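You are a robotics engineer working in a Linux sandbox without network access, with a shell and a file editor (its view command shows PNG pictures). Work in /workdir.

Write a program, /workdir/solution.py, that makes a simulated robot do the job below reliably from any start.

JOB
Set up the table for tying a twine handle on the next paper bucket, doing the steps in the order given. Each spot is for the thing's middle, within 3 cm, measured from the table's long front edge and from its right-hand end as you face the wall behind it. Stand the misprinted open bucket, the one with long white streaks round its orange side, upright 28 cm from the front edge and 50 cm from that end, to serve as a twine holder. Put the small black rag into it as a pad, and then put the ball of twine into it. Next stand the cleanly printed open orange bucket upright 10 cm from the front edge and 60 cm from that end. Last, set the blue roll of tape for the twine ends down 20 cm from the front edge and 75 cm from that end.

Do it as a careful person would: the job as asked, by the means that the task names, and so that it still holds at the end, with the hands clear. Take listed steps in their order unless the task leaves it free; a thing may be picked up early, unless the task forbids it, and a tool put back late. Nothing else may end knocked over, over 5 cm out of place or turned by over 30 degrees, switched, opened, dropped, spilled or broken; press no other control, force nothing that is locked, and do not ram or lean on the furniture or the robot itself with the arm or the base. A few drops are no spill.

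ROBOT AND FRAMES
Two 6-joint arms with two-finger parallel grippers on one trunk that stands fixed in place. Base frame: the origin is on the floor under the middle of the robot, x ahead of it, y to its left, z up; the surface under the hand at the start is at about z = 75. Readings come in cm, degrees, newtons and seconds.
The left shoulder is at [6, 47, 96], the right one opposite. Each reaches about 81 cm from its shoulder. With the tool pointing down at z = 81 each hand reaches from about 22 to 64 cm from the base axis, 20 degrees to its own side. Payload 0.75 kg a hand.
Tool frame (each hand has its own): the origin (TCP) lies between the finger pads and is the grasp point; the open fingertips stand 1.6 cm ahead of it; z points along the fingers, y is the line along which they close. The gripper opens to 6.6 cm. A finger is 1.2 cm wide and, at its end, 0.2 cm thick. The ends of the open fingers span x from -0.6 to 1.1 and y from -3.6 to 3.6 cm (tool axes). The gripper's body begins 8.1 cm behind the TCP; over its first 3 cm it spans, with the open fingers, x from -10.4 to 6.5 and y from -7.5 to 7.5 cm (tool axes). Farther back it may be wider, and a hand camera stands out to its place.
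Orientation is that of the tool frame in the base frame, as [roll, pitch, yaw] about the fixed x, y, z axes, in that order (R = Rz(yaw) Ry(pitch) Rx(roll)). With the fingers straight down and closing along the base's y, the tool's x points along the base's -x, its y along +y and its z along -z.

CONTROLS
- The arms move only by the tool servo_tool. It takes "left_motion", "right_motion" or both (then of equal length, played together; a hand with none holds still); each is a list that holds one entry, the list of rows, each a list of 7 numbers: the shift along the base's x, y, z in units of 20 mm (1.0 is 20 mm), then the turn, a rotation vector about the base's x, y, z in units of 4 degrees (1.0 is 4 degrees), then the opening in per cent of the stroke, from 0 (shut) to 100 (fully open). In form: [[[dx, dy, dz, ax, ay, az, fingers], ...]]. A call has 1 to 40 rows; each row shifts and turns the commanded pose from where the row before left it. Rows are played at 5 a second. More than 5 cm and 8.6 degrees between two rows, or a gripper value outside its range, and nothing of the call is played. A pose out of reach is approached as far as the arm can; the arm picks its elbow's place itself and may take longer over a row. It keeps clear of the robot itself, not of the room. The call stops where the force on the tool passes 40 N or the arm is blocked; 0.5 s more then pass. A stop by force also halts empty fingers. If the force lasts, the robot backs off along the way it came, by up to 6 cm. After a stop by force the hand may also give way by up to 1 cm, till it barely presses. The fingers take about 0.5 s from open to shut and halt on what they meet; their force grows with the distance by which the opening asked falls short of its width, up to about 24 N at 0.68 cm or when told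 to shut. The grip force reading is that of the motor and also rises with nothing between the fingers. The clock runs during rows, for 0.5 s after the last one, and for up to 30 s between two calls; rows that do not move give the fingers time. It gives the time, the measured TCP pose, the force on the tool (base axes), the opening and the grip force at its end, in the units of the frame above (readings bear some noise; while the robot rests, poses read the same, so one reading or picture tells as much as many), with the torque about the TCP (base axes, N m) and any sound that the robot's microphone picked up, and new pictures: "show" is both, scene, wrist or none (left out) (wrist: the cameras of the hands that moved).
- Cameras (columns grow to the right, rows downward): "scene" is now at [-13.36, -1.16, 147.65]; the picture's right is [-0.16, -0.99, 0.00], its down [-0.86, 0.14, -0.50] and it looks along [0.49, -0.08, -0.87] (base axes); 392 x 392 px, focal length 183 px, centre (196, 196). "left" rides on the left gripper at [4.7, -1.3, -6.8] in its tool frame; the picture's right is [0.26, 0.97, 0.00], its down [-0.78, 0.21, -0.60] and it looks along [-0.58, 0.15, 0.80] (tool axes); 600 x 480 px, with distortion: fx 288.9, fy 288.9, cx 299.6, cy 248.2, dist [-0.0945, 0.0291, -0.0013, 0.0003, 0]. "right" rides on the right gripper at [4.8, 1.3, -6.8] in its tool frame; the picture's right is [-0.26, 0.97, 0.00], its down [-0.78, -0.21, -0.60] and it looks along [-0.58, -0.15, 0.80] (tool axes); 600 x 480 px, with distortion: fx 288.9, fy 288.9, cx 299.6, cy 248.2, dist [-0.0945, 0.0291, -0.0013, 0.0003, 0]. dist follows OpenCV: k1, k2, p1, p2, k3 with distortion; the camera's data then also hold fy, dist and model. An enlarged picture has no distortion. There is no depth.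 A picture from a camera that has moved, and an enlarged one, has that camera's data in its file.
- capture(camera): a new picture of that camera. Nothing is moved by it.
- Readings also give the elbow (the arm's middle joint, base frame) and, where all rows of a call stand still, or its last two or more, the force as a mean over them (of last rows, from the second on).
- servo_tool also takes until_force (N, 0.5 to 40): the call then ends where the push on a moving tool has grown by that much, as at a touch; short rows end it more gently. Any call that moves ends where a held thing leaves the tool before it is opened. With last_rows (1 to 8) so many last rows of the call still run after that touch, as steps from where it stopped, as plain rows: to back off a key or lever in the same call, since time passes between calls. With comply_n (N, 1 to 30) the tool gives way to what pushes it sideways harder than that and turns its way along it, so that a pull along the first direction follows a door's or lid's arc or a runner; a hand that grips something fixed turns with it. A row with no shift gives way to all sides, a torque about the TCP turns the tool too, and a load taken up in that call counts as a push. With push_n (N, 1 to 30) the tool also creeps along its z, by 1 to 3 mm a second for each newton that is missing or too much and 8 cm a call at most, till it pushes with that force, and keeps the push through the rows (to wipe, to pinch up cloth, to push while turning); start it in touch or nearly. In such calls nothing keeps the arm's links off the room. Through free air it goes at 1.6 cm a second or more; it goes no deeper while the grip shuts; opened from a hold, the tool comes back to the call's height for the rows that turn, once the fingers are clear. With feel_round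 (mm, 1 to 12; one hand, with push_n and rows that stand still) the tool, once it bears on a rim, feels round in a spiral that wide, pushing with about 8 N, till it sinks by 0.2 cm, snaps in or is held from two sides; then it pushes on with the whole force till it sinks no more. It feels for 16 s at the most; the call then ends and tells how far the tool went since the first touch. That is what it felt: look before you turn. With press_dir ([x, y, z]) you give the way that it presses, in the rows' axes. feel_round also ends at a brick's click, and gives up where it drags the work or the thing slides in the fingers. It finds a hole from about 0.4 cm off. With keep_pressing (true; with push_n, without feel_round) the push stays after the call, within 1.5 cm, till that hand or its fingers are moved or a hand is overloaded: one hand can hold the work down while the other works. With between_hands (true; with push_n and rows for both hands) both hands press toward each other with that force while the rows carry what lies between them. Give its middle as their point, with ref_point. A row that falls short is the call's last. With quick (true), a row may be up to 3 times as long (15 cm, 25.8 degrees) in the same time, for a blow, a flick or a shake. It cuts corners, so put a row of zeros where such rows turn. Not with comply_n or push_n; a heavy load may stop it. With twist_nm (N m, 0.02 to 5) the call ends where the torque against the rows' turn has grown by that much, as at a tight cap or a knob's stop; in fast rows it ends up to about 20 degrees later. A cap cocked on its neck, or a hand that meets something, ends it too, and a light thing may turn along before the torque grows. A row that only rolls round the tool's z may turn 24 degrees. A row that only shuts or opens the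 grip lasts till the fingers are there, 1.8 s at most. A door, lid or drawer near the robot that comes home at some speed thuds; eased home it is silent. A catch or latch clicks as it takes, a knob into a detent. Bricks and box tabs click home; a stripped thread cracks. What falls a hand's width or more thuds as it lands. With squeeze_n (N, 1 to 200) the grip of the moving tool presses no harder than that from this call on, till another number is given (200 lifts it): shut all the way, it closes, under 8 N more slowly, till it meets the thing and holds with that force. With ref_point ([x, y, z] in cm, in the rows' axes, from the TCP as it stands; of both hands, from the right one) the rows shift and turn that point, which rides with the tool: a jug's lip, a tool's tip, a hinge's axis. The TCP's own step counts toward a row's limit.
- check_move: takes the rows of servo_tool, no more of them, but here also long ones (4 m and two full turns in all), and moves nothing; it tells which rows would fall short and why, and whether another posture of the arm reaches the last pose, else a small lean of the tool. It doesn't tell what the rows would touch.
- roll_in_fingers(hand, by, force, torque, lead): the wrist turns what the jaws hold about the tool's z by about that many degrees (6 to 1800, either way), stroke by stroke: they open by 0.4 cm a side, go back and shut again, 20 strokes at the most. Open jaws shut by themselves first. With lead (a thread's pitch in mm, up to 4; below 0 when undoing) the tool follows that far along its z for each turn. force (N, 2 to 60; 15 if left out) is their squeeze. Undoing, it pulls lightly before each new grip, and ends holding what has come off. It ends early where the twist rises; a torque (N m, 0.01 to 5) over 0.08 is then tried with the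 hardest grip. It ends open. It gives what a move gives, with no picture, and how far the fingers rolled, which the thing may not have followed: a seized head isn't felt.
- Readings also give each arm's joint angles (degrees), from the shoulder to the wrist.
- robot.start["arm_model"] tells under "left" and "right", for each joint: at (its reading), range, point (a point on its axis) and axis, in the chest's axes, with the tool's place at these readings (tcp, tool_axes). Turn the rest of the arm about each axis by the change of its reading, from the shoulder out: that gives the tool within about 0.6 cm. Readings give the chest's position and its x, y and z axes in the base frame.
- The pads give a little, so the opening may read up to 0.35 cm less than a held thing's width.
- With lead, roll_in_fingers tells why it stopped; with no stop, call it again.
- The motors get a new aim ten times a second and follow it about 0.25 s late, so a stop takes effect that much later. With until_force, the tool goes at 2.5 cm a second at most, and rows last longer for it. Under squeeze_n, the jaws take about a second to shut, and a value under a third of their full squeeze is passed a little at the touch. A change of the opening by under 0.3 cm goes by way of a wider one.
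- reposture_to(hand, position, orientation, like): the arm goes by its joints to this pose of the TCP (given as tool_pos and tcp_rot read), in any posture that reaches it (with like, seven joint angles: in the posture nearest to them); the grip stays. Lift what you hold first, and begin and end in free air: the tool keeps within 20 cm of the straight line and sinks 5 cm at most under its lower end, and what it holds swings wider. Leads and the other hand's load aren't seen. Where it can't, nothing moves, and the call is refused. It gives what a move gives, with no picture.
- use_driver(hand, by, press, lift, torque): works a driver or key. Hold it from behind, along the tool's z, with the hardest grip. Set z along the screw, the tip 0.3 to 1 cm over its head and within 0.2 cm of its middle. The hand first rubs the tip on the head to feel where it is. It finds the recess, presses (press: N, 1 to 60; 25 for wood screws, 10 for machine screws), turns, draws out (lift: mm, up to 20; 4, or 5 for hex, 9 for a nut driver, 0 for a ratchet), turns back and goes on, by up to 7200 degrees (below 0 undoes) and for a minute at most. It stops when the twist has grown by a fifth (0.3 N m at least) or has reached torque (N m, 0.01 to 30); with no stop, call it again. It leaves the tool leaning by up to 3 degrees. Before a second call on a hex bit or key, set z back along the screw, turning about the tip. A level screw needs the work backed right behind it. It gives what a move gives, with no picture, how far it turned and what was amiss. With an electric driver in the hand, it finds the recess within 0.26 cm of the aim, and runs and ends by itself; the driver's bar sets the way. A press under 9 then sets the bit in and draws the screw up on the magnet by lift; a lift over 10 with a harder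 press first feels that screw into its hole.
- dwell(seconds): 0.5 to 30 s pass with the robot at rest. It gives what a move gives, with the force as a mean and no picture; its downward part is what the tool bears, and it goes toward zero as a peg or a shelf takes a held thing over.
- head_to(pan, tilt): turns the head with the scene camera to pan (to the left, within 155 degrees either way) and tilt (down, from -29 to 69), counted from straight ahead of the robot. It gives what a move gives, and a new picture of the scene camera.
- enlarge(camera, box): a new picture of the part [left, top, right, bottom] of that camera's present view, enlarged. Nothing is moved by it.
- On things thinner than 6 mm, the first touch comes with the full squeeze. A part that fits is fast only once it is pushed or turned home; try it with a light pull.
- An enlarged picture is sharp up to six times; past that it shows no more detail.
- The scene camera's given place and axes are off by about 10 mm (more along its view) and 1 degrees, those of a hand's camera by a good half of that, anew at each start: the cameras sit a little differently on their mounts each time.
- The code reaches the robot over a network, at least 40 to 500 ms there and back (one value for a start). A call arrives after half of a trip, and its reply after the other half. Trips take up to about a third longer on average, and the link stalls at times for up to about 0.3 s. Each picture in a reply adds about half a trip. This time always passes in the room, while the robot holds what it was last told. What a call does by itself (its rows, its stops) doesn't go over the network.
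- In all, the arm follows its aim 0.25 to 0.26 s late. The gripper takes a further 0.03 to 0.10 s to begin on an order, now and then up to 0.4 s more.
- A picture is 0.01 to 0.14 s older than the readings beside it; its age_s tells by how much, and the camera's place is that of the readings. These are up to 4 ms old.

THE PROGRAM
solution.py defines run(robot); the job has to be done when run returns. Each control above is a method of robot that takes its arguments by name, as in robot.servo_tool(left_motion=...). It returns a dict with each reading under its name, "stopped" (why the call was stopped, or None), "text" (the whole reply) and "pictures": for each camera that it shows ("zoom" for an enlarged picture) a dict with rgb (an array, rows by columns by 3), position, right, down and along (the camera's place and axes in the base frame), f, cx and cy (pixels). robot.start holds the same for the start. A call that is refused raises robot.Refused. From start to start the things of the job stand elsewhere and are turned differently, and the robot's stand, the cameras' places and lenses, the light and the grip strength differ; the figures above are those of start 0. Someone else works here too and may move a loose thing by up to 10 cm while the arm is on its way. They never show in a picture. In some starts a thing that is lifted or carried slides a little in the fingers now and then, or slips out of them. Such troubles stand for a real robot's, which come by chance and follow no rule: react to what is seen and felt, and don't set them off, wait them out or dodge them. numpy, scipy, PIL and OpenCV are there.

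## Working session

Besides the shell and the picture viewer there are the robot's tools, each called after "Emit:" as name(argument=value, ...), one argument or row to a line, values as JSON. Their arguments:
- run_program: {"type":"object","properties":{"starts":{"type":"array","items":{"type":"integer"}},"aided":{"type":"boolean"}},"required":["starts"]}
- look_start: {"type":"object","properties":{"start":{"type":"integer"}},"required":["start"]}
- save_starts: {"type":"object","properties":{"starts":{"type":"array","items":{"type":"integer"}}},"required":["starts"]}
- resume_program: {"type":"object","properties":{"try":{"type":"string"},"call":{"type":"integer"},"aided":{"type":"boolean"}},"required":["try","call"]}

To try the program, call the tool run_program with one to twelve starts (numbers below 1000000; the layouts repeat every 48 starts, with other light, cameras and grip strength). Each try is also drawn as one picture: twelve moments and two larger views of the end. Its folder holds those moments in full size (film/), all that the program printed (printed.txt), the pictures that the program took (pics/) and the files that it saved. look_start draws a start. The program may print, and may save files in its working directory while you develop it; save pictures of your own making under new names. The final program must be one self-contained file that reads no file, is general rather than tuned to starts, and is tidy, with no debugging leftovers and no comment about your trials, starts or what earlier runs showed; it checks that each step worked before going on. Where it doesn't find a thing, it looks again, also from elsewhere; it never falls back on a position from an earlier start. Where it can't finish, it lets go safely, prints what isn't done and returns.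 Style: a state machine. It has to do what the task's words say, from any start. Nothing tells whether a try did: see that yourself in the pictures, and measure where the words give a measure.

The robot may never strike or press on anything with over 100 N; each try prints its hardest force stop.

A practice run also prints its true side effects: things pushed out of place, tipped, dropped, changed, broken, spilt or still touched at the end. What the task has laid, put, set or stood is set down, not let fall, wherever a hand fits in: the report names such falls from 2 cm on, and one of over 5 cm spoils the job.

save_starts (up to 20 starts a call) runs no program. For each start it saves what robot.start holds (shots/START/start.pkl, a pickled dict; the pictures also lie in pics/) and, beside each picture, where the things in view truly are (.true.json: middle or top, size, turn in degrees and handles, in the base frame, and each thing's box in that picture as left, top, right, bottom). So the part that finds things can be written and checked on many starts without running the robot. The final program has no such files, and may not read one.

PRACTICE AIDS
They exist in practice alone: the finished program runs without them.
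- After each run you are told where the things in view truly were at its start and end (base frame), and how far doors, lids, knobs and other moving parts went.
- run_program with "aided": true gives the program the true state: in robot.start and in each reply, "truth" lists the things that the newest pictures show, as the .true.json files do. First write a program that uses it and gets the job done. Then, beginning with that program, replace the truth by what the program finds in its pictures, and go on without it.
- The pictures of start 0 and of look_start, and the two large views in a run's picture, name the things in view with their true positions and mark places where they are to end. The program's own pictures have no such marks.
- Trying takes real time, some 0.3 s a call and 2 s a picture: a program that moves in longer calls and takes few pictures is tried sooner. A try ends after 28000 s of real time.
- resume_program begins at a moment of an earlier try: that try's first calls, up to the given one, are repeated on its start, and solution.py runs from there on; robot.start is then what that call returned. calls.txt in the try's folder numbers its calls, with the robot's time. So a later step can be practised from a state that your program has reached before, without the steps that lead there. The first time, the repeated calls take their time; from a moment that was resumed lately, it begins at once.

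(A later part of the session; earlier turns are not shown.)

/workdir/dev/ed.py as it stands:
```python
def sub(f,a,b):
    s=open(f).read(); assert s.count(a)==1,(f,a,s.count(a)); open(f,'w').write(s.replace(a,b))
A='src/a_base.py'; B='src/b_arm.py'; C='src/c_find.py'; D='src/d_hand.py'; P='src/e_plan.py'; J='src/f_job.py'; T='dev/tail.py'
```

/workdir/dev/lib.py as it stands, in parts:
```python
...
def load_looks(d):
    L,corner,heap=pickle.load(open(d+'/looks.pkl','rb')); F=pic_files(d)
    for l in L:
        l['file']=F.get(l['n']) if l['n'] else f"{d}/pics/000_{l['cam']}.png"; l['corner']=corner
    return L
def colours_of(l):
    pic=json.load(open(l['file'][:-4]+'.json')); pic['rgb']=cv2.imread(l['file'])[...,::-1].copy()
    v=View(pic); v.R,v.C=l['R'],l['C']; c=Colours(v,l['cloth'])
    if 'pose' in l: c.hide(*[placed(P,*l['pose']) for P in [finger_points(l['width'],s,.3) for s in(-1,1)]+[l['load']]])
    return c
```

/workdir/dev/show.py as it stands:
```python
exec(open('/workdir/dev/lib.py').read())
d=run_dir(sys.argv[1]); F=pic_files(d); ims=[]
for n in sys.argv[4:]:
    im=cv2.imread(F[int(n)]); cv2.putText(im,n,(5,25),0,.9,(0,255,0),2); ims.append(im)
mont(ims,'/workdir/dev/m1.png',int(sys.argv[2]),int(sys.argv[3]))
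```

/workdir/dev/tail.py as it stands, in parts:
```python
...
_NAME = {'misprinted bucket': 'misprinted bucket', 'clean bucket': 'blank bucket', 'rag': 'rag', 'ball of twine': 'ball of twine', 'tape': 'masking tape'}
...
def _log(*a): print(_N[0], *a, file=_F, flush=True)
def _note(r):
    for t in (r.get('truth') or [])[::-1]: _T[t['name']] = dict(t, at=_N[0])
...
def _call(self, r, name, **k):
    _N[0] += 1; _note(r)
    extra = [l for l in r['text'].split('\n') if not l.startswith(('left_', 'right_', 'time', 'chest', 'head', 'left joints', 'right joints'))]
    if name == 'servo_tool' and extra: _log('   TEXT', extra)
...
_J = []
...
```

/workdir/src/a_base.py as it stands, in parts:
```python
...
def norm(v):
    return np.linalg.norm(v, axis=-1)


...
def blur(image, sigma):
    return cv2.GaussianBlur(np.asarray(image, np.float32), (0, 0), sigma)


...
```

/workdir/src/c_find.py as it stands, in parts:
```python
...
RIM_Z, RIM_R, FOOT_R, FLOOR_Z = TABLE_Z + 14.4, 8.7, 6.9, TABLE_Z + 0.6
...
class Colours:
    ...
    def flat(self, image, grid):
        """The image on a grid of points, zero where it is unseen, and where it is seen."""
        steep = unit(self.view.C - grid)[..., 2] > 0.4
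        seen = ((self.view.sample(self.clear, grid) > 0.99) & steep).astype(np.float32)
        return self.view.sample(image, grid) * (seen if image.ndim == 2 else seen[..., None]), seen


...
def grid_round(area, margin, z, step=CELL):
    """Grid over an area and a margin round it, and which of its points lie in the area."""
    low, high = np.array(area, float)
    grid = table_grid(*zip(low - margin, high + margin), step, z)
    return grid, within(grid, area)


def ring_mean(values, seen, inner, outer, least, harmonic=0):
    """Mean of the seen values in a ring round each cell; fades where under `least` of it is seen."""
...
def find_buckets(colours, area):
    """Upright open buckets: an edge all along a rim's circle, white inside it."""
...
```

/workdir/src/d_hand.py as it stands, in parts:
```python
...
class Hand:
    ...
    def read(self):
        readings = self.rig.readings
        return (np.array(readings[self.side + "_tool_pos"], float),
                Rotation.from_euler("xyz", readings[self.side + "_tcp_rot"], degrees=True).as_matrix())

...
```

Emit:
run_program(
  starts=[7,8,9,10,11,13],
  aided=true,
)

```text
start 7: the program ran to its end; ended at 337 s after 171 calls; force stops 0; side effects: none; picture: runs/020_start7/film.png
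truly, at the start (base frame, cm): misprinted bucket middle [29.0, -7.0, 82.2], turned -90.0 degrees; work table middle [56.4, 61.4, 37.5], turned -90.0 degrees; rag middle [60.3, -33.0, 76.3], its own corners [[58.6, -28.7, 76.4], [61.0, -38.3, 76.4], [60.5, -37.7, 75.3], [58.1, -28.0, 75.3]], 33% lying open; ball of twine middle [48.9, 7.2, 78.6], turned -126.0 degrees; blank bucket middle [28.8, 12.0, 82.2], turned -92.0 degrees; masking tape middle [53.3, 25.5, 76.2], turned -31.0 degrees; twine length middle [35.1, -21.6, 75.1]; twine length middle [33.2, -29.3, 76.7]; twine length middle [34.3, -30.1, 77.3]; twine length middle [38.3, -26.6, 76.8]; twine length middle [33.3, -29.5, 76.6]; twine length middle [38.3, -24.2, 75.8]; twine length middle [28.7, -28.0, 75.1]; twine length middle [33.4, -29.6, 76.5]; twine length middle [33.3, -29.6, 76.4]; twine length middle [38.9, -24.4, 75.8]
truly, at the end (base frame, cm): misprinted bucket middle [48.4, -8.4, 82.2], turned -88.0 degrees; work table middle [56.4, 61.4, 37.5], turned -90.0 degrees; rag middle [46.9, -8.4, 77.1], its own corners [[50.7, -10.2, 77.2], [42.9, -4.5, 77.7], [42.4, -6.0, 76.2], [51.7, -9.7, 76.1]], 33% lying open; ball of twine middle [50.6, -5.9, 80.1], turned 179.0 degrees; blank bucket middle [30.1, 2.2, 82.2], turned -94.0 degrees; masking tape middle [40.1, 17.2, 76.2], turned -37.0 degrees; finished bucket middle [37.0, 47.9, 96.1], turned 60.0 degrees; finished bucket middle [37.0, 47.9, 95.2], turned 50.0 degrees; finished bucket middle [37.0, 47.9, 94.3], turned 70.0 degrees; finished bucket middle [37.0, 47.9, 93.5], turned 40.0 degrees; finished bucket middle [37.0, 47.9, 92.6], turned 80.0 degrees; finished bucket middle [37.0, 47.9, 91.7], turned 60.0 degrees; finished bucket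 middle [37.0, 47.9, 90.8], turned 30.0 degrees; finished bucket middle [37.0, 47.9, 90.0], turned 70.0 degrees; finished bucket middle [37.0, 47.9, 89.1], turned 50.0 degrees; finished bucket middle [37.0, 47.9, 88.2], turned 90.0 degrees
The misprinted bucket stands 0.3 cm from its spot.
The rag is in the holder.
The ball of twine is in the holder.
The clean bucket stands 0.5 cm from its spot.
The tape is 7 cm from where it was seen.
The tape stands 0.4 cm from its spot.
The table is set up.

start 8: the program ran to its end; ended at 284 s after 159 calls; force stops 0; side effects: none; picture: runs/020_start8/film.png
truly, at the start (base frame, cm): misprinted bucket middle [35.8, -6.8, 82.2], turned 1.0 degrees; work table middle [61.4, 61.4, 37.5], turned -90.0 degrees; rag middle [65.3, -33.0, 76.3], its own corners [[63.6, -28.7, 76.4], [66.0, -38.3, 76.4], [65.5, -37.7, 75.3], [63.1, -28.0, 75.3]], 33% lying open; ball of twine middle [57.7, 10.0, 78.6], turned 100.0 degrees; blank bucket middle [37.1, 14.9, 82.2], turned -103.0 degrees; masking tape middle [59.7, 23.4, 76.2], turned -28.0 degrees; twine length middle [40.1, -21.6, 75.1]; twine length middle [33.7, -28.0, 75.1]; twine length middle [38.2, -29.3, 76.7]; twine length middle [38.3, -29.5, 76.6]; twine length middle [39.3, -30.1, 77.3]; twine length middle [38.4, -29.6, 76.5]; twine length middle [38.3, -29.6, 76.4]; twine length middle [43.3, -24.2, 75.8]; twine length middle [43.3, -26.6, 76.8]; twine length middle [43.9, -24.4, 75.8]
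truly, at the end (base frame, cm): misprinted bucket middle [52.1, -8.2, 82.2], turned -28.0 degrees; work table middle [61.4, 61.4, 37.5], turned -90.0 degrees; rag middle [52.3, -10.6, 77.2], its own corners [[54.8, -12.9, 78.3], [50.1, -4.9, 77.0], [49.5, -12.3, 76.1], [55.3, -11.6, 76.1]], 39% lying open; ball of twine middle [54.8, -6.3, 80.1], turned 116.0 degrees; blank bucket middle [34.3, 2.2, 82.2], turned -106.0 degrees; masking tape middle [44.9, 17.1, 76.2], turned -64.0 degrees; finished bucket middle [42.0, 47.9, 96.1], turned 60.0 degrees; finished bucket middle [42.0, 47.9, 95.2], turned 50.0 degrees; finished bucket middle [42.0, 47.9, 94.3], turned 70.0 degrees; finished bucket middle [42.0, 47.9, 93.5], turned 40.0 degrees; finished bucket middle [42.0, 47.9, 92.6], turned 80.0 degrees; finished bucket middle [42.0, 47.9, 91.7], turned 60.0 degrees; finished bucket middle [42.0, 47.9, 90.8], turned 30.0 degrees; finished bucket middle [42.0, 47.9, 90.0], turned 70.0 degrees; finished bucket middle [42.0, 47.9, 89.1], turned 50.0 degrees; finished bucket middle [42.0, 47.9, 88.2], turned 90.0 degrees
The misprinted bucket stands 0.5 cm from its spot.
The rag is in the holder.
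The ball of twine is in the holder.
The clean bucket stands 0.6 cm from its spot.
The tape stands 0.4 cm from its spot.
The table is set up.

start 9: the program ran to its end; ended at 265 s after 134 calls; force stops 0; side effects: ball of twine was let fall 3 cm into its place; picture: runs/020_start9/film.png
truly, at the start (base frame, cm): misprinted bucket middle [29.0, -2.0, 82.2], turned -90.0 degrees; work table middle [56.4, 66.4, 37.5], turned -90.0 degrees; rag middle [60.3, -28.0, 76.3], its own corners [[58.6, -23.7, 76.4], [61.0, -33.3, 76.4], [60.5, -32.7, 75.3], [58.1, -23.0, 75.3]], 33% lying open; ball of twine middle [52.0, 12.1, 78.6], turned -165.0 degrees; blank bucket middle [31.6, 18.2, 82.2], turned -20.0 degrees; masking tape middle [54.9, 27.8, 76.2], turned 94.0 degrees; finished bucket middle [37.0, 52.9, 96.1], turned 60.0 degrees; finished bucket middle [37.0, 52.9, 95.2], turned 50.0 degrees; finished bucket middle [37.0, 52.9, 94.3], turned 70.0 degrees; finished bucket middle [37.0, 52.9, 93.5], turned 40.0 degrees; finished bucket middle [37.0, 52.9, 92.6], turned 80.0 degrees; finished bucket middle [37.0, 52.9, 91.7], turned 60.0 degrees; finished bucket middle [37.0, 52.9, 90.8], turned 30.0 degrees; finished bucket middle [37.0, 52.9, 90.0], turned 70.0 degrees; finished bucket middle [37.0, 52.9, 89.1], turned 50.0 degrees; finished bucket middle [37.0, 52.9, 88.2], turned 90.0 degrees
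truly, at the end (base frame, cm): misprinted bucket middle [47.5, -4.0, 82.2], turned -109.0 degrees; work table middle [56.4, 66.4, 37.5], turned -90.0 degrees; rag middle [48.3, -1.7, 77.1], its own corners [[43.3, -3.4, 77.2], [53.1, -1.7, 78.1], [53.3, -0.7, 76.1], [43.4, -3.1, 76.2]], 34% lying open; ball of twine middle [47.6, -7.5, 79.9], turned -164.0 degrees; blank bucket middle [30.3, 6.8, 82.2], turned -21.0 degrees; masking tape middle [40.6, 22.2, 76.2], turned 72.0 degrees; finished bucket middle [37.0, 52.9, 96.1], turned 60.0 degrees; finished bucket middle [37.0, 52.9, 95.2], turned 50.0 degrees; finished bucket middle [37.0, 52.9, 94.3], turned 70.0 degrees; finished bucket middle [37.0, 52.9, 93.5], turned 40.0 degrees; finished bucket middle [37.0, 52.9, 92.6], turned 80.0 degrees; finished bucket middle [37.0, 52.9, 91.7], turned 60.0 degrees; finished bucket middle [37.0, 52.9, 90.8], turned 30.0 degrees; finished bucket middle [37.0, 52.9, 90.0], turned 70.0 degrees; finished bucket middle [37.0, 52.9, 89.1], turned 50.0 degrees; finished bucket middle [37.0, 52.9, 88.2], turned 90.0 degrees
The misprinted bucket stands 0.9 cm from its spot.
The rag is in the holder.
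The ball of twine is in the holder.
The clean bucket stands 0.3 cm from its spot.
The tape stands 0.6 cm from its spot.
The table is set up.

start 10: the program ran to its end; ended at 382 s after 202 calls; force stops 0; side effects: none; picture: runs/020_start10/film.png
truly, at the start (base frame, cm): misprinted bucket middle [29.0, -2.0, 82.2], turned -90.0 degrees; work table middle [56.4, 66.4, 37.5], turned -90.0 degrees; rag middle [60.3, -28.0, 76.3], its own corners [[58.6, -23.7, 76.4], [61.0, -33.3, 76.4], [60.5, -32.7, 75.3], [58.1, -23.0, 75.3]], 33% lying open; ball of twine middle [50.2, 13.0, 78.6], turned 4.0 degrees; blank bucket middle [31.6, 18.2, 82.2], turned -20.0 degrees; masking tape middle [53.8, 25.5, 76.2], turned 0.0 degrees; finished bucket middle [37.0, 52.9, 96.1], turned 60.0 degrees; finished bucket middle [37.0, 52.9, 95.2], turned 50.0 degrees; finished bucket middle [37.0, 52.9, 94.3], turned 70.0 degrees; finished bucket middle [37.0, 52.9, 93.5], turned 40.0 degrees; finished bucket middle [37.0, 52.9, 92.6], turned 80.0 degrees; finished bucket middle [37.0, 52.9, 91.7], turned 60.0 degrees; finished bucket middle [37.0, 52.9, 90.8], turned 30.0 degrees; finished bucket middle [37.0, 52.9, 90.0], turned 70.0 degrees; finished bucket middle [37.0, 52.9, 89.1], turned 50.0 degrees; finished bucket middle [37.0, 52.9, 88.2], turned 90.0 degrees
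truly, at the end (base frame, cm): misprinted bucket middle [48.0, -5.5, 82.2], turned -107.0 degrees; work table middle [56.4, 66.4, 37.5], turned -90.0 degrees; rag middle [48.8, -3.2, 77.1], its own corners [[43.7, -4.9, 77.1], [53.8, -3.7, 77.4], [53.7, -2.0, 76.1], [43.9, -4.2, 76.1]], 34% lying open; ball of twine middle [49.4, -8.6, 79.7], turned 22.0 degrees; blank bucket middle [31.6, 18.2, 82.2], turned -20.0 degrees; masking tape middle [53.8, 25.5, 76.2], turned 0.0 degrees; finished bucket middle [37.0, 52.9, 96.1], turned 60.0 degrees; finished bucket middle [37.0, 52.9, 95.2], turned 50.0 degrees; finished bucket middle [37.0, 52.9, 94.3], turned 70.0 degrees; finished bucket middle [37.0, 52.9, 93.5], turned 40.0 degrees; finished bucket middle [37.0, 52.9, 92.6], turned 80.0 degrees; finished bucket middle [37.0, 52.9, 91.7], turned 60.0 degrees; finished bucket middle [37.0, 52.9, 90.8], turned 30.0 degrees; finished bucket middle [37.0, 52.9, 90.0], turned 70.0 degrees; finished bucket middle [37.0, 52.9, 89.1], turned 50.0 degrees; finished bucket middle [37.0, 52.9, 88.2], turned 90.0 degrees
The misprinted bucket stands 0.8 cm from its spot.
The rag is in the holder.
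The ball of twine is in the holder.
The misprinted bucket is no longer on its spot.
Not done: the misprinted bucket is not in its place.
Not done: the clean bucket is not in its place.
Not done: the tape is not in its place.

start 11: the program ran to its end; ended at 279 s after 160 calls; force stops 0; side effects: none; picture: runs/020_start11/film.png
truly, at the start (base frame, cm): misprinted bucket middle [29.0, -2.0, 82.2], turned -90.0 degrees; work table middle [56.4, 66.4, 37.5], turned -90.0 degrees; rag middle [60.3, -28.0, 76.3], its own corners [[58.6, -23.6, 76.4], [61.0, -33.3, 76.4], [60.5, -32.6, 75.3], [58.1, -23.0, 75.3]], 33% lying open; ball of twine middle [52.2, 15.1, 78.6], turned -20.0 degrees; blank bucket middle [29.6, 20.0, 82.2], turned -78.0 degrees; masking tape middle [52.9, 30.3, 76.2], turned -168.0 degrees; twine length middle [35.1, -16.6, 75.1]; twine length middle [38.3, -19.2, 75.8]; twine length middle [38.3, -21.6, 76.8]; twine length middle [42.0, -17.2, 76.1]; twine length middle [38.9, -19.4, 75.8]; twine length middle [42.4, -17.3, 76.0]; twine length middle [33.2, -24.3, 76.7]; twine length middle [34.3, -25.1, 77.3]; twine length middle [33.4, -24.5, 76.6]; twine length middle [33.4, -24.6, 76.5]
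truly, at the end (base frame, cm): misprinted bucket middle [47.7, -2.9, 82.2], turned -120.0 degrees; work table middle [56.4, 66.4, 37.5], turned -90.0 degrees; rag middle [48.9, -3.2, 77.0], its own corners [[45.4, -6.3, 77.3], [53.5, -0.4, 77.7], [53.8, -1.6, 76.1], [45.6, -7.1, 76.2]], 35% lying open; ball of twine middle [45.8, -0.1, 80.0], turned 33.0 degrees; blank bucket middle [30.3, 7.3, 82.2], turned -80.0 degrees; masking tape middle [40.3, 22.3, 76.2], turned 134.0 degrees; finished bucket middle [37.0, 52.9, 96.1], turned 60.0 degrees; finished bucket middle [37.0, 52.9, 95.2], turned 50.0 degrees; finished bucket middle [37.0, 52.9, 94.3], turned 70.0 degrees; finished bucket middle [37.0, 52.9, 93.5], turned 40.0 degrees; finished bucket middle [37.0, 52.9, 92.6], turned 80.0 degrees; finished bucket middle [37.0, 52.9, 91.7], turned 60.0 degrees; finished bucket middle [37.0, 52.9, 90.8], turned 30.0 degrees; finished bucket middle [37.0, 52.9, 90.0], turned 70.0 degrees; finished bucket middle [37.0, 52.9, 89.1], turned 50.0 degrees; finished bucket middle [37.0, 52.9, 88.2], turned 90.0 degrees
The misprinted bucket stands 0.5 cm from its spot.
The rag is in the holder.
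The ball of twine is in the holder.
The clean bucket stands 0.5 cm from its spot.
The tape stands 0.3 cm from its spot.
The table is set up.

start 13: the program ran to its end; ended at 351 s after 165 calls; force stops 0; side effects: none; picture: runs/020_start13/film.png
truly, at the start (base frame, cm): misprinted bucket middle [29.0, -2.0, 82.2], turned -90.0 degrees; work table middle [56.4, 66.4, 37.5], turned -90.0 degrees; rag middle [60.3, -28.0, 76.3], its own corners [[58.6, -23.7, 76.4], [61.0, -33.3, 76.4], [60.5, -32.7, 75.3], [58.1, -23.0, 75.3]], 33% lying open; ball of twine middle [53.8, 15.2, 78.6], turned -98.0 degrees; blank bucket middle [29.4, 18.7, 82.2], turned 8.0 degrees; masking tape middle [57.6, 29.8, 76.2], turned -179.0 degrees; finished bucket middle [37.0, 52.9, 96.1], turned 60.0 degrees; finished bucket middle [37.0, 52.9, 95.2], turned 50.0 degrees; finished bucket middle [37.0, 52.9, 94.3], turned 70.0 degrees; finished bucket middle [37.0, 52.9, 93.5], turned 40.0 degrees; finished bucket middle [37.0, 52.9, 92.6], turned 80.0 degrees; finished bucket middle [37.0, 52.9, 91.7], turned 60.0 degrees; finished bucket middle [37.0, 52.9, 90.8], turned 30.0 degrees; twine length middle [35.1, -16.6, 75.1]; finished bucket middle [37.0, 52.9, 90.0], turned 70.0 degrees; finished bucket middle [37.0, 52.9, 89.1], turned 50.0 degrees
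truly, at the end (base frame, cm): misprinted bucket middle [48.1, -3.7, 82.2], turned -109.0 degrees; work table middle [56.4, 66.4, 37.5], turned -90.0 degrees; rag middle [48.2, -3.9, 76.9], its own corners [[44.4, -7.7, 77.3], [52.8, -2.3, 76.7], [52.0, -0.5, 76.1], [45.1, -8.0, 76.2]], 36% lying open; ball of twine middle [50.5, -6.3, 80.4], turned -61.0 degrees; blank bucket middle [30.0, 7.0, 82.2], turned 6.0 degrees; masking tape middle [40.1, 22.0, 76.2], turned 130.0 degrees; finished bucket middle [37.0, 52.9, 96.1], turned 60.0 degrees; finished bucket middle [37.0, 52.9, 95.2], turned 50.0 degrees; finished bucket middle [37.0, 52.9, 94.3], turned 70.0 degrees; finished bucket middle [37.0, 52.9, 93.5], turned 40.0 degrees; finished bucket middle [37.0, 52.9, 92.6], turned 80.0 degrees; finished bucket middle [37.0, 52.9, 91.7], turned 60.0 degrees; finished bucket middle [37.0, 52.9, 90.8], turned 30.0 degrees; finished bucket middle [37.0, 52.9, 90.0], turned 70.0 degrees; finished bucket middle [37.0, 52.9, 89.1], turned 50.0 degrees; finished bucket middle [37.0, 52.9, 88.2], turned 90.0 degrees
The misprinted bucket stands 0.5 cm from its spot.
The rag is in the holder.
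The ball of twine is 8 cm from where it was seen.
The ball of twine is in the holder.
The clean bucket stands 0.4 cm from its spot.
The tape stands 0.3 cm from its spot.
The table is set up.
```

```bash
cd /workdir; d=runs/020_start10; grep -n "STATE\|SETBACK\|plan \|find misprinted" $d/dev.txt | cut -c1-210 | sed -n 1,200p | awk 'NR>22' | head -90
```

```text
99:60    find misprinted bucket: True [47.6 -3.7]  err[-0.  0.] at60 z82.2 tilt0
101:60 STATE choose rag {'at': 60, 'centre': [48.5, -1.5, 77.3], 'corners': [[54.3, -3.4, 77.3], [52.7, 1.3, 79.6], [43.1, 0.1, 77.3], [44.0, -5.5, 76.5]]}
103:62    find misprinted bucket: True [47.4 -3.5]  err[-0.2  0.2] at62 z82.2 tilt0
107:62 STATE reach ball of twine {'at': 62, 'centre': [50.2, 13.0, 78.6], 'tilt': 0}
108:62    plan ball of twine left 424 [28.8 -1.2] 5.1s
115:66 STATE take ball of twine {'at': 66, 'centre': [50.2, 13.0, 78.6], 'tilt': 0}
122:72 STATE carry ball of twine {'at': 72, 'centre': [49.3, 13.5, 79.3], 'tilt': 3}
127:76 STATE put ball of twine {'at': 76, 'centre': [28.9, -0.9, 83.1], 'tilt': 3}
139:86 STATE check ball of twine {'at': 86, 'centre': [28.9, -0.2, 78.6], 'tilt': 0}
142:87 STATE choose ball of twine {'at': 87, 'centre': [28.9, -0.2, 78.6], 'tilt': 0}
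144:89    find misprinted bucket: True [47.4 -3.5]  err[-0.2  0.2] at89 z82.2 tilt0
148:89 STATE reach ball of twine {'at': 89, 'centre': [28.9, -0.2, 78.6], 'tilt': 0}
149:89    plan ball of twine right 3 None 2.3s
156:93 STATE take ball of twine {'at': 93, 'centre': [28.9, -0.2, 78.6], 'tilt': 0}
163:99 STATE carry ball of twine {'at': 99, 'centre': [28.6, -1.7, 80.0], 'tilt': 3}
168:103    find misprinted bucket: True [47.5 -3.6]  err[-0.1  0.1] at103 z82.2 tilt0
169:103 STATE put ball of twine {'at': 103, 'centre': [47.8, -3.7, 96.2], 'tilt': 11}
185:117 STATE check ball of twine {'at': 117, 'centre': [49.4, -8.6, 79.7], 'tilt': 53}
188:119    find misprinted bucket: True [47.8 -5.5]  err[-0.2  0. ] at119 z82.2 tilt0
190:119 STATE choose ball of twine {'at': 119, 'centre': [49.4, -8.6, 79.7], 'tilt': 53}
192:121    find misprinted bucket: True [47.8 -5.5]  err[-0.2  0. ] at121 z82.2 tilt0
195:121 STATE reach misprinted bucket {'at': 121, 'centre': [48.0, -5.5, 82.2], 'tilt': 0}
196:121    plan misprinted bucket right 213 [48.1 -3.2] 0.7s
199:123    find misprinted bucket: True [47.7 -5.6]  err[-0.3 -0.1] at123 z82.2 tilt0
202:125    find misprinted bucket: False [47.7 -5.6]  err[-0.3 -0.1] at125 z82.2 tilt0
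203:125 STATE check misprinted bucket {'at': 125, 'centre': [48.0, -5.5, 82.2], 'tilt': 0}
205:126    find misprinted bucket: False [47.7 -5.6]  err[-0.3 -0.1] at126 z82.2 tilt0
208:128    find misprinted bucket: True [47.8 -5.5]  err[-0.2  0. ] at128 z82.2 tilt0
209:128 STATE choose misprinted bucket {'at': 128, 'centre': [48.0, -5.5, 82.2], 'tilt': 0}
211:130    find misprinted bucket: True [47.8 -5.5]  err[-0.2  0. ] at130 z82.2 tilt0
214:130 STATE reach misprinted bucket {'at': 130, 'centre': [48.0, -5.5, 82.2], 'tilt': 0}
215:130    plan misprinted bucket right 213 [48.1 -3.2] 0.7s
218:132    find misprinted bucket: True [47.7 -5.6]  err[-0.3 -0.1] at132 z82.2 tilt0
221:134    find misprinted bucket: False [47.7 -5.6]  err[-0.3 -0.1] at134 z82.2 tilt0
222:134 STATE check misprinted bucket {'at': 134, 'centre': [48.0, -5.5, 82.2], 'tilt': 0}
224:135    find misprinted bucket: False [47.7 -5.6]  err[-0.3 -0.1] at135 z82.2 tilt0
227:137    find misprinted bucket: True [47.8 -5.5]  err[-0.2  0. ] at137 z82.2 tilt0
228:137 STATE choose misprinted bucket {'at': 137, 'centre': [48.0, -5.5, 82.2], 'tilt': 0}
230:139    find misprinted bucket: True [47.8 -5.5]  err[-0.2  0. ] at139 z82.2 tilt0
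233:139 STATE reach misprinted bucket {'at': 139, 'centre': [48.0, -5.5, 82.2], 'tilt': 0}
234:139    plan misprinted bucket right 213 [48.1 -3.2] 0.4s
237:141    find misprinted bucket: True [47.7 -5.6]  err[-0.3 -0.1] at141 z82.2 tilt0
240:143    find misprinted bucket: False [47.7 -5.6]  err[-0.3 -0.1] at143 z82.2 tilt0
241:143 STATE check misprinted bucket {'at': 143, 'centre': [48.0, -5.5, 82.2], 'tilt': 0}
243:144    find misprinted bucket: False [47.7 -5.6]  err[-0.3 -0.1] at144 z82.2 tilt0
246:146    find misprinted bucket: True [47.8 -5.5]  err[-0.2  0. ] at146 z82.2 tilt0
247:146 STATE choose misprinted bucket {'at': 146, 'centre': [48.0, -5.5, 82.2], 'tilt': 0}
249:148    find misprinted bucket: True [47.8 -5.5]  err[-0.2  0. ] at148 z82.2 tilt0
252:148 STATE reach misprinted bucket {'at': 148, 'centre': [48.0, -5.5, 82.2], 'tilt': 0}
253:148    plan misprinted bucket right 213 [48.1 -3.2] 0.7s
256:150    find misprinted bucket: True [47.7 -5.6]  err[-0.3 -0.1] at150 z82.2 tilt0
259:152    find misprinted bucket: False [47.7 -5.6]  err[-0.3 -0.1] at152 z82.2 tilt0
260:152 STATE check misprinted bucket {'at': 152, 'centre': [48.0, -5.5, 82.2], 'tilt': 0}
262:153    find misprinted bucket: False [47.7 -5.6]  err[-0.3 -0.1] at153 z82.2 tilt0
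265:155    find misprinted bucket: True [47.8 -5.5]  err[-0.2  0. ] at155 z82.2 tilt0
266:155 STATE choose misprinted bucket {'at': 155, 'centre': [48.0, -5.5, 82.2], 'tilt': 0}
268:157    find misprinted bucket: True [47.8 -5.5]  err[-0.2  0. ] at157 z82.2 tilt0
271:157 STATE reach misprinted bucket {'at': 157, 'centre': [48.0, -5.5, 82.2], 'tilt': 0}
272:157    plan misprinted bucket right 213 [48.1 -3.2] 0.6s
275:159    find misprinted bucket: True [47.7 -5.6]  err[-0.3 -0.1] at159 z82.2 tilt0
278:161    find misprinted bucket: False [47.7 -5.6]  err[-0.3 -0.1] at161 z82.2 tilt0
279:161 STATE check misprinted bucket {'at': 161, 'centre': [48.0, -5.5, 82.2], 'tilt': 0}
281:162    find misprinted bucket: False [47.7 -5.6]  err[-0.3 -0.1] at162 z82.2 tilt0
284:164    find misprinted bucket: True [47.8 -5.5]  err[-0.2  0. ] at164 z82.2 tilt0
285:164 STATE choose misprinted bucket {'at': 164, 'centre': [48.0, -5.5, 82.2], 'tilt': 0}
287:166    find misprinted bucket: True [47.6 -5.5]  err[-0.4  0. ] at166 z82.2 tilt0
290:166 STATE reach misprinted bucket {'at': 166, 'centre': [48.0, -5.5, 82.2], 'tilt': 0}
291:166    plan misprinted bucket right 213 [48.1 -3.2] 0.8s
294:168    find misprinted bucket: True [47.7 -5.6]  err[-0.3 -0.1] at168 z82.2 tilt0
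297:170    find misprinted bucket: False [47.7 -5.6]  err[-0.3 -0.1] at170 z82.2 tilt0
298:170 STATE check misprinted bucket {'at': 170, 'centre': [48.0, -5.5, 82.2], 'tilt': 0}
300:171    find misprinted bucket: False [47.7 -5.6]  err[-0.3 -0.1] at171 z82.2 tilt0
303:173    find misprinted bucket: True [47.8 -5.5]  err[-0.2  0. ] at173 z82.2 tilt0
304:173 STATE choose misprinted bucket {'at': 173, 'centre': [48.0, -5.5, 82.2], 'tilt': 0}
306:175    find misprinted bucket: True [47.8 -5.5]  err[-0.2  0. ] at175 z82.2 tilt0
309:175 STATE reach misprinted bucket {'at': 175, 'centre': [48.0, -5.5, 82.2], 'tilt': 0}
310:175    plan misprinted bucket right 213 [48.1 -3.2] 0.6s
313:177    find misprinted bucket: True [47.7 -5.6]  err[-0.3 -0.1] at177 z82.2 tilt0
316:179    find misprinted bucket: False [47.7 -5.6]  err[-0.3 -0.1] at179 z82.2 tilt0
317:179 STATE check misprinted bucket {'at': 179, 'centre': [48.0, -5.5, 82.2], 'tilt': 0}
319:180    find misprinted bucket: False [47.7 -5.6]  err[-0.3 -0.1] at180 z82.2 tilt0
322:182    find misprinted bucket: True [47.8 -5.5]  err[-0.2  0. ] at182 z82.2 tilt0
323:182 STATE choose misprinted bucket {'at': 182, 'centre': [48.0, -5.5, 82.2], 'tilt': 0}
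325:184    find misprinted bucket: True [47.8 -5.5]  err[-0.2  0. ] at184 z82.2 tilt0
328:184 STATE reach misprinted bucket {'at': 184, 'centre': [48.0, -5.5, 82.2], 'tilt': 0}
329:184    plan misprinted bucket right 213 [48.1 -3.2] 0.8s
332:186    find misprinted bucket: True [47.7 -5.6]  err[-0.3 -0.1] at186 z82.2 tilt0
335:188    find misprinted bucket: False [47.7 -5.6]  err[-0.3 -0.1] at188 z82.2 tilt0
336:188 STATE check misprinted bucket {'at': 188, 'centre': [48.0, -5.5, 82.2], 'tilt': 0}
338:189    find misprinted bucket: False [47.7 -5.6]  err[-0.3 -0.1] at189 z82.2 tilt0
```

```bash
cd /workdir; d=runs/020_start9; awk '/STATE reach ball/{f=1} /STATE reach clean/{f=0} f' $d/dev.txt | cut -c1-230
```

```text
63 STATE reach ball of twine {'at': 63, 'centre': [52.0, 12.1, 78.6], 'tilt': 0}
63    plan ball of twine left 427 None 5.3s
64   l p[47.56 15.56 96.04] ln14 yw-60 lag[-0.45  0.55 -0.14] F[-17.5, 12.8, -3.8] w6.59 t130.2   
65   look l innov[ 0.05  0.28 -0.04] [ 0.38 -0.4  -0.26]
65    find ball of twine: True [51.6 12.4]  err[-0.4  0.3] at65 z78.6 tilt0
66   l p[49.65 14.06 87.65] ln15 yw-60 lag[-0.21  0.46  0.17] F[-2.8, 2.8, 4.7] w6.59 t133.4   
67   look l innov[-0.09  0.09 -0.02] [ 0.09 -0.03 -0.01]
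67    find ball of twine: True [51.6 12.3]  err[-0.4  0.2] at67 z78.6 tilt0
67 STATE take ball of twine {'at': 67, 'centre': [52.0, 12.1, 78.6], 'tilt': 0}
68   l p[49.79 13.76 85.11] ln15 yw-60 lag[-0.32  0.18  0.18] F[-2.1, 1.3, 4.3] w6.59 t135.9   
69   l p[50.07 13.59 83.17] ln14 yw-60 lag[-0.54  0.54 -0.31] F[-18.0, 12.5, 2.4] w6.59 t137.2   
70   l p[50.45 13.27 82.37] ln14 yw-60 lag[-0.53  0.61 -0.2 ] F[-16.6, 13.0, 2.6] w6.59 t138.6   
71   l p[51.36 12.39 82.01] ln15 yw-60 lag[-0.26  0.48  0.1 ] F[-19.0, 14.1, 2.1] w6.59 t140.0   
72   l p[51.36 12.34 81.88] ln15 yw-60 lag[-0.    0.29  0.26] F[10.1, -6.4, 6.0] w6.59 t141.2   
73   l p[51.19 12.48 81.49] ln15 yw-60 lag[0.08 0.24 0.03] F[15.9, -11.1, 5.0] w6.59 t142.4   
74   l p[51.   12.46 81.32] ln15 yw-60 lag[-0.11  0.21 -0.13] F[8.8, -6.1, 2.9] w5.6 t143.8 HELD[-0.2   0.39  2.91] z78.6 tl2  
75   l p[50.07 13.11 81.93] ln12 yw-60 lag[-0.94  0.65 -2.88] F[5.1, -2.9, -10.3] w5.59 t146.0 HELD[-0.34  0.39  2.88] z79.2 tl2  
75 STATE carry ball of twine {'at': 75, 'centre': [51.0, 12.6, 79.2], 'tilt': 2}
76   l p[50.03 13.08 99.95] ln11 yw-60 lag[-0.03 -0.05 -3.02] F[-3.1, 0.5, -11.7] w5.43 t150.5 HELD[-0.29  0.42  3.07] z97.0 tl6  
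77   l p[47.37 -2.36 98.82] ln32 yw-60 lag[-0.16  0.23 -0.24] F[-13.5, 14.4, -4.2] w5.43 t154.3 HELD[-0.19  0.31  3.25] z96.2 tl19  
78   look l innov[0.04 0.03 0.18] [0.   0.21 0.08]
78    find misprinted bucket: True [47.3 -3.8]  err[-0.1  0. ] at78 z82.2 tilt0
78 STATE put ball of twine {'at': 78, 'centre': [48.8, -3.7, 96.2], 'tilt': 19}
79   l p[47.32 -2.44 95.15] ln30 yw-60 lag[-0.2   0.09 -0.  ] F[2.0, -2.1, 5.7] w5.43 t157.1 HELD[-0.06  0.28  3.36] z92.3 tl17  
80   l p[47.31 -2.34 92.25] ln28 yw-60 lag[-0.31  0.37 -0.5 ] F[-16.0, 17.7, -2.1] w5.43 t159.0 HELD[-0.11  0.34  3.32] z89.4 tl15  
81   l p[47.43 -2.38 89.93] ln27 yw-60 lag[-0.28  0.49 -0.62] F[-21.3, 24.0, -4.1] w5.43 t160.6 HELD[-0.09  0.27  3.34] z87.0 tl13  
82   l p[47.42 -2.41 88.  ] ln25 yw-60 lag[-0.36  0.57 -0.56] F[-20.2, 23.9, -2.1] w5.43 t162.2 HELD[-0.15  0.31  3.3 ] z85.1 tl12  
83   l p[47.63 -2.61 86.54] ln25 yw-60 lag[-0.2   0.48 -0.52] F[-21.6, 24.6, -2.5] w5.43 t163.6 HELD[-0.15  0.29  3.34] z83.6 tl12  
84   l p[47.5  -2.5  86.47] ln24 yw-60 lag[-0.33  0.58 -1.07] F[-19.1, 21.5, -3.1] w5.43 t164.9 HELD[-0.11  0.36  3.33] z83.5 tl11  
84    before release {'at': 84, 'centre': [48.7, -3.5, 83.5], 'tilt': 11}
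85   l p[47.56 -2.57 86.65] ln25 yw-60 lag[-0.28  0.51 -0.89] F[-16.1, 17.6, -1.2] w6.59 t166.5   
86   l p[47.49 -2.51 87.55] ln24 yw-60 lag[-0.37  0.55 -1.79] F[-13.1, 15.5, -6.3] w6.59 t167.9   
87   l p[47.62 -2.63 88.55] ln24 yw-60 lag[-0.33  0.48 -1.69] F[-14.2, 16.7, -7.1] w6.59 t169.1   
88   l p[47.64 -2.71 88.61] ln24 yw-60 lag[-0.3   0.4  -1.63] F[12.0, -13.0, 1.5] w4.0 t170.7   
89   l p[47.23 -2.48 93.02] ln28 yw-60 lag[-0.4   0.22 -3.33] F[0.6, -2.2, -8.6] w4.0 t172.9   
89 STATE check ball of twine {'at': 89, 'centre': [47.6, -7.5, 79.9], 'tilt': 40}
90   l p[ 26.35  35.72 111.97] ln1 yw-0 lag[ 0.36 -0.27 -0.03] F[7.0, -5.1, 1.5] w4.0 t178.6   
91   r p[45.55 -8.55 97.37] ln19 yw-60 lag[-0.46 -0.66  0.06] F[-17.5, -14.8, -3.6] w3.68 t182.5   
92   look r innov[0.05 0.02 0.02] [-0.02 -0.01 -0.02]
92    find misprinted bucket: True [47.2 -3.5]  err[-0.3  0.5] at92 z82.2 tilt0
92     floor_share 0.42968306
92 STATE choose ball of twine {'at': 92, 'centre': [47.6, -7.5, 79.9], 'tilt': 40}
93   r p[ 30.21 -38.02 108.64] ln1 yw-0 lag[ 0.22 -0.03  0.65] F[12.8, 5.9, 6.2] w3.68 t187.1   
94    find misprinted bucket: True [47.2 -3.7]  err[-0.3  0.3] at94 z82.2 tilt0
94    find clean bucket: True [31.2 18.7]  err[-0.4  0.5] at94 z82.2 tilt0
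94    find tape: True [54.5 28. ]  err[-0.4  0.2] at94 z76.2 tilt0
```

```bash
cd /workdir; d=runs/020_start10; sed -n 163,190p $d/dev.txt | cut -c1-230; python3 dev/show.py 020_start10 3 560 119 123 125; ls $d $d/film
```

```text
99 STATE carry ball of twine {'at': 99, 'centre': [28.6, -1.7, 80.0], 'tilt': 3}
100   r p[ 28.13  -1.59 101.24] ln5 yw0 lag[-0.13 -0.12 -1.78] F[-1.7, -3.3, -9.0] w5.05 t194.5 HELD[-0.03 -0.4   3.56] z97.7 tl4  
101   r p[ 28.14  -1.51 103.94] ln6 yw0 lag[-0.25 -0.15 -0.82] F[-5.7, -12.3, -10.2] w5.05 t195.8 HELD[ 0.01 -0.44  3.56] z100.4 tl3  
102   r p[46.82 -4.05 99.66] ln18 yw45 lag[-0.22 -0.17  0.07] F[-4.1, -3.3, 0.9] w5.05 t200.4 HELD[ 0.2  -0.52  3.57] z96.2 tl11  
103   look r innov[-0.01 -0.06  0.01] [-0.12  0.09 -0.11]
103    find misprinted bucket: True [47.5 -3.6]  err[-0.1  0.1] at103 z82.2 tilt0
103 STATE put ball of twine {'at': 103, 'centre': [47.8, -3.7, 96.2], 'tilt': 11}
104   r p[46.59 -4.23 96.34] ln17 yw45 lag[-0.28 -0.15 -0.5 ] F[7.7, 8.2, 4.8] w5.05 t202.8 HELD[ 0.13 -0.46  3.65] z92.8 tl9  
105   r p[46.58 -4.31 94.89] ln17 yw45 lag[-0.36 -0.25  0.15] F[3.4, 4.2, 4.8] w5.05 t204.4 HELD[ 0.11 -0.49  3.6 ] z91.4 tl9  
106   r p[46.72 -4.34 91.43] ln16 yw45 lag[-0.29 -0.31  0.14] F[3.0, 3.4, 5.0] w5.05 t206.6 HELD[ 0.15 -0.49  3.62] z87.9 tl8  
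107   r p[46.79 -4.37 88.94] ln15 yw45 lag[-0.28 -0.36  0.14] F[1.4, 0.3, 4.0] w5.04 t208.3 HELD[ 0.14 -0.55  3.62] z85.4 tl8  
108   r p[46.8  -4.5  86.79] ln15 yw45 lag[-0.31 -0.51 -0.02] F[-8.6, -10.7, 0.6] w5.04 t209.9 HELD[ 0.14 -0.43  3.57] z83.3 tl7  
109   r p[46.79 -4.4  85.46] ln14 yw45 lag[-0.36 -0.42  0.  ] F[-4.6, -6.9, 2.5] w5.04 t211.2 HELD[ 0.18 -0.51  3.62] z81.9 tl7  
110   r p[46.67 -4.51 85.57] ln14 yw45 lag[-0.48 -0.53 -0.9 ] F[-12.9, -13.6, -3.4] w5.04 t212.6 HELD[ 0.1  -0.51  3.53] z82.1 tl6  
110    before release {'at': 110, 'centre': [47.5, -4.3, 82.1], 'tilt': 6}
111   r p[46.72 -4.52 85.62] ln14 yw45 lag[-0.43 -0.54 -0.85] F[-9.6, -10.4, -2.5] w6.6 t214.2   
112   r p[46.68 -4.56 86.45] ln13 yw45 lag[-0.48 -0.57 -1.82] F[-4.8, -5.6, -5.2] w6.6 t215.6   
113   r p[46.7  -4.52 87.08] ln12 yw45 lag[-0.5  -0.57 -2.16] F[-3.9, -3.6, -7.1] w6.6 t216.8   
114   r p[46.7  -4.5  87.19] ln13 yw45 lag[-0.5  -0.55 -2.05] F[3.3, 1.7, -4.3] w4.0 t218.3   
115   r p[46.43 -4.78 93.84] ln10 yw46 lag[-0.26 -0.28 -2.56] F[1.1, -1.1, -7.7] w4.0 t220.7   
116   r p[46.83 -4.4  98.52] ln13 yw45 lag[-0.13 -0.17 -0.43] F[-17.7, -17.9, -8.1] w4.0 t222.3   
117   r p[46.75 -4.48 95.38] ln12 yw45 lag[-0.08 -0.16 -1.46] F[18.2, 17.1, 4.3] w4.0 t223.8   
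117 STATE check ball of twine {'at': 117, 'centre': [49.4, -8.6, 79.7], 'tilt': 53}
118   r p[45.37 -7.61 96.24] ln18 yw-60 lag[-0.17 -0.08 -1.99] F[19.6, 15.9, 2.7] w4.0 t229.2   
119   look r innov[-0.01  0.01  0.01] [ 0.08  0.04 -0.07]
119    find misprinted bucket: True [47.8 -5.5]  err[-0.2  0. ] at119 z82.2 tilt0
119     floor_share 0.45245245
119 STATE choose ball of twine {'at': 119, 'centre': [49.4, -8.6, 79.7], 'tilt': 53}
runs/020_start10:
calls.txt
dev.txt
film
film.png
looks.pkl
pics
printed.txt
solution.py

runs/020_start10/film:
00_0s.png
01_17s.png
02_43s.png
03_63s.png
04_92s.png
05_110s.png
06_149s.png
07_180s.png
08_224s.png
09_271s.png
10_339s.png
11_382s.png
```

View /workdir/dev/m1.png

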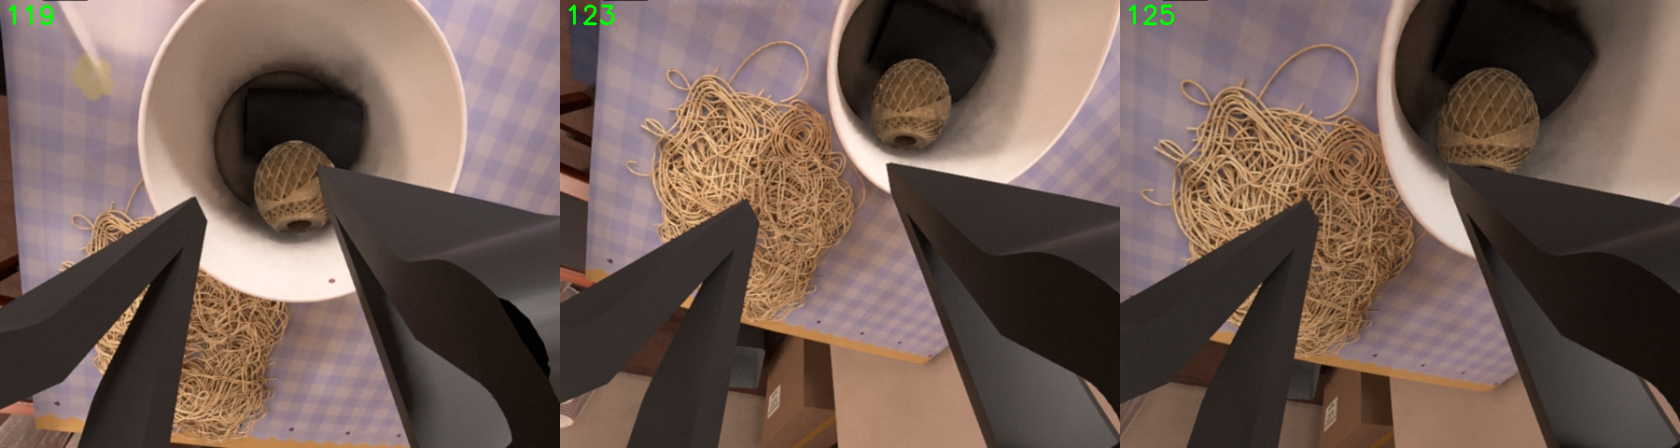

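```bash
cd /workdir; cat > dev/b1.py <<'E'
exec(open('/workdir/dev/lib.py').read())
def parts(colours, area):
    grid, allowed = grid_round(area, RIM_R + 1, RIM_Z - 0.15)
    image, seen = colours.flat(np.dstack([colours.light, 1.5 * colours.warm, 3 * colours.lilac]), grid)
    slopes = np.gradient(blur(image, 0.7), axis=(0, 1))
    edge = ((slopes[0] + 1j * slopes[1]) ** 2).sum(-1)
    sure = cv2.erode(seen, np.ones((5, 5), np.uint8))
    rim = ring_mean(edge / (abs(edge) + 0.05 ** 2) * sure, sure, RIM_R - 0.15, RIM_R + 0.15, 0.35, harmonic=2)
    vis = ring_mean(sure, np.ones_like(sure), RIM_R - 0.15, RIM_R + 0.15, 0.35)
    white = ring_mean(*colours.flat(colours.white, grid), RIM_R - 2, RIM_R - 0.2, 0.3)
    white2 = ring_mean(*colours.flat(colours.white, grid), RIM_R - 1.1, RIM_R - 0.2, 0.25)
    beyond = ring_mean(*colours.flat(colours.white, grid), RIM_R + 0.4, RIM_R + 1, 0.3)
    s=rim * np.clip(white - 0.5 * beyond, 0, 1) * allowed; i=np.unravel_index(s.argmax(),s.shape)
    return np.array([s[i],rim[i],vis[i],white[i],white2[i],beyond[i]]),grid[i][:2]
rows=[]
for d in sorted(sum([glob.glob(f'runs/{p}_*') for p in sys.argv[1:]],[])):
    F={int(l.split()[0]):('misprinted bucket' if 'mispr' in l else 'blank bucket') for l in open(d+'/dev.txt') if 'bucket:' in l and 'find' in l}
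    for l in load_looks(d):
        if l['cam']!='zoom' and l['n'] in F and l['n']<130:
            t=np.array(l['truth'][F[l['n']]]['centre'][:2]); r,p=parts(colours_of(l),(t-3,t+3)); rows.append((r[0],d[5:],l['n'],r,p-t))
rows.sort(key=lambda r:r[0])
for r in rows[:22]: print(*r[1:])
print(len(rows))
E
python3 dev/b1.py 018 020
python3 - <<'E'
exec(open('/workdir/dev/ed.py').read())
import os; os.chdir('/workdir')
sub(T,"    _N[0] += 1; _note(r)\n","""    old = dict(_T); _N[0] += 1; _note(r)
    j = _J[0] if _J else None
    for n in _NAME.values():
        if n in old and _T[n]['at'] == _N[0] and norm(np.array(_T[n]['centre']) - old[n]['centre']) > 0.25 and not (j and j.hold and _NAME[j.thing.name] == n):
            _log('   MOVED', n, old[n]['centre'], old[n]['at'], _T[n]['centre'])
""")
E
```

```text
018_start12 42 [0.09 0.21 0.1  0.42 0.54 0.02] [ 0.3 -0.7]
018_start5 72 [0.12 0.3  0.16 0.42 0.59 0.05] [ 0.5 -0.7]
020_start10 126 [0.19 0.47 0.2  0.45 0.73 0.08] [-0.3 -0.3]
020_start10 125 [0.2  0.51 0.2  0.44 0.72 0.09] [-0.3 -0.3]
018_start2 41 [0.22 0.38 0.15 0.62 0.74 0.05] [0.3 0.3]
020_start7 47 [0.26 0.39 0.16 0.7  0.79 0.1 ] [-0.3  0.3]
020_start10 46 [0.27 0.39 0.15 0.71 0.88 0.03] [-0.3  0.1]
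018_start5 123 [0.31 0.48 0.2  0.63 0.79 0.  ] [ 0.9 -1.1]
020_start10 12 [0.36 0.55 0.2  0.67 0.86 0.02] [-0.1  0.1]
020_start8 12 [0.38 0.55 0.21 0.7  0.9  0.02] [0.1 0.1]
018_start4 12 [0.39 0.56 0.22 0.71 0.9  0.02] [-0.7  1.1]
018_start6 12 [0.42 0.57 0.23 0.75 0.95 0.02] [ 0.1 -0.3]
020_start9 98 [0.43 0.56 0.23 0.77 0.96 0.01] [-0.3  0.5]
018_start12 90 [0.44 0.58 0.23 0.76 0.95 0.01] [ 0.3 -0.9]
020_start8 124 [0.45 0.57 0.23 0.78 0.98 0.  ] [ 0.1 -0.1]
018_start1 93 [0.45 0.57 0.22 0.8  0.97 0.  ] [-0.5  1.1]
020_start7 12 [0.46 0.61 0.23 0.77 0.95 0.02] [0.3 0.1]
018_start1 12 [0.46 0.61 0.23 0.76 0.96 0.01] [-0.5  1.1]
020_start11 123 [0.47 0.59 0.24 0.81 1.   0.01] [ 0.5 -0.5]
020_start9 12 [0.48 0.6  0.24 0.8  0.98 0.02] [-0.1  0.5]
018_start6 114 [0.51 0.62 0.24 0.82 0.98 0.  ] [ 0.3 -0.5]
018_start2 94 [0.52 0.58 0.24 0.89 0.99 0.  ] [ 0.5 -0.1]
114
```

```bash
cd /workdir; cat > /tmp/f2.py <<'E'
exec(open('dev/ed.py').read())
sub(C,"RIM_R - 0.15, RIM_R + 0.15, 0.35, harmonic=2)","RIM_R - 0.15, RIM_R + 0.15, 0.28, harmonic=2)")
sub(C,"grid), RIM_R - 2, RIM_R - 0.2, 0.3)","grid), RIM_R - 1.3, RIM_R - 0.2, 0.25)")
sub(C,"grid), RIM_R + 0.4, RIM_R + 1, 0.3)","grid), RIM_R + 0.4, RIM_R + 1, 0.25)")
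E
python3 /tmp/f2.py; cat > dev/b2.py <<'E'
exec(open('/workdir/dev/lib.py').read())
_pk=peaks; SC=[]
def peaks(score,grid,least,apart):
    r=_pk(score,grid,0.12,apart); SC[:]=[score[norm(grid[...,:2]-p)<.01].max() for p in r]; return r
fp=[];tp=[]
for d in sorted(sum([glob.glob(f'runs/{p}_*') for p in sys.argv[1:]],[])):
    for l in load_looks(d):
        if l['n']>165 or not l['file']: continue
        T=[np.array(l['truth'][n]['centre']) for n in('misprinted bucket','blank bucket') if n in l['truth']]
        if len(T)<2 or max(t[2] for t in T)>82.3: continue
        P=find_buckets(colours_of(l),(l['corner']+(3,5),l['corner']+(58,95)))
        for p,s in zip(P,SC):
            e=min(norm(p-t[:2]) for t in T); (fp if e>1.8 else tp).append((round(float(s),2),d[5:],l['n'],l['cam'],p.round(1).tolist(),round(e,1)))
fp.sort(reverse=True); print(len(tp),len(fp)); [print(f) for f in fp[:14]]
tp.sort(key=lambda t:-t[-1]); [print(f) for f in tp[:8]]
E
timeout 560 python3 dev/b2.py 018 020
```

```text
455 161
(0.32, '018_start2', 92, 'left', [48.6, 45.1], np.float64(26.6))
(0.32, '018_start12', 42, 'right', [80.6, -6.5], np.float64(28.9))
(0.31, '020_start11', 102, 'right', [50.2, 10.9], np.float64(14.3))
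(0.3, '018_start5', 12, 'left', [55.2, 45.7], np.float64(31.4))
(0.29, '020_start13', 108, 'right', [49.8, 11.5], np.float64(15.0))
(0.29, '018_start6', 27, 'right', [80.2, -27.1], np.float64(33.9))
(0.28, '020_start8', 29, 'right', [66.0, -46.7], np.float64(40.9))
(0.28, '020_start11', 29, 'right', [78.6, -25.3], np.float64(37.8))
(0.28, '018_start12', 70, 'left', [79.4, 8.7], np.float64(27.0))
(0.28, '018_start12', 59, 'left', [78.0, 24.1], np.float64(33.0))
(0.27, '020_start9', 78, 'left', [74.4, 0.1], np.float64(27.3))
(0.27, '020_start11', 29, 'right', [63.6, -42.5], np.float64(42.3))
(0.27, '018_start5', 14, 'left', [51.4, 36.1], np.float64(22.7))
(0.27, '018_start4', 64, 'left', [74.0, 9.5], np.float64(31.9))
(0.26, '018_start4', 114, 'right', [33.2, 14.5], np.float64(1.7))
(0.45, '018_start4', 60, 'left', [46.6, -7.3], np.float64(1.6))
(0.31, '018_start4', 90, 'left', [33.2, 14.3], np.float64(1.6))
(0.54, '018_start4', 110, 'right', [46.6, -7.3], np.float64(1.6))
(0.94, '018_start4', 162, 'left', [29.2, 3.3], np.float64(1.6))
(0.86, '018_start4', 164, 'zoom', [29.2, 3.3], np.float64(1.6))
(0.93, '018_start4', 0, 'right', [28.0, -5.9], np.float64(1.5))
(0.9, '018_start4', 0, 'left', [28.0, -5.9], np.float64(1.5))
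```

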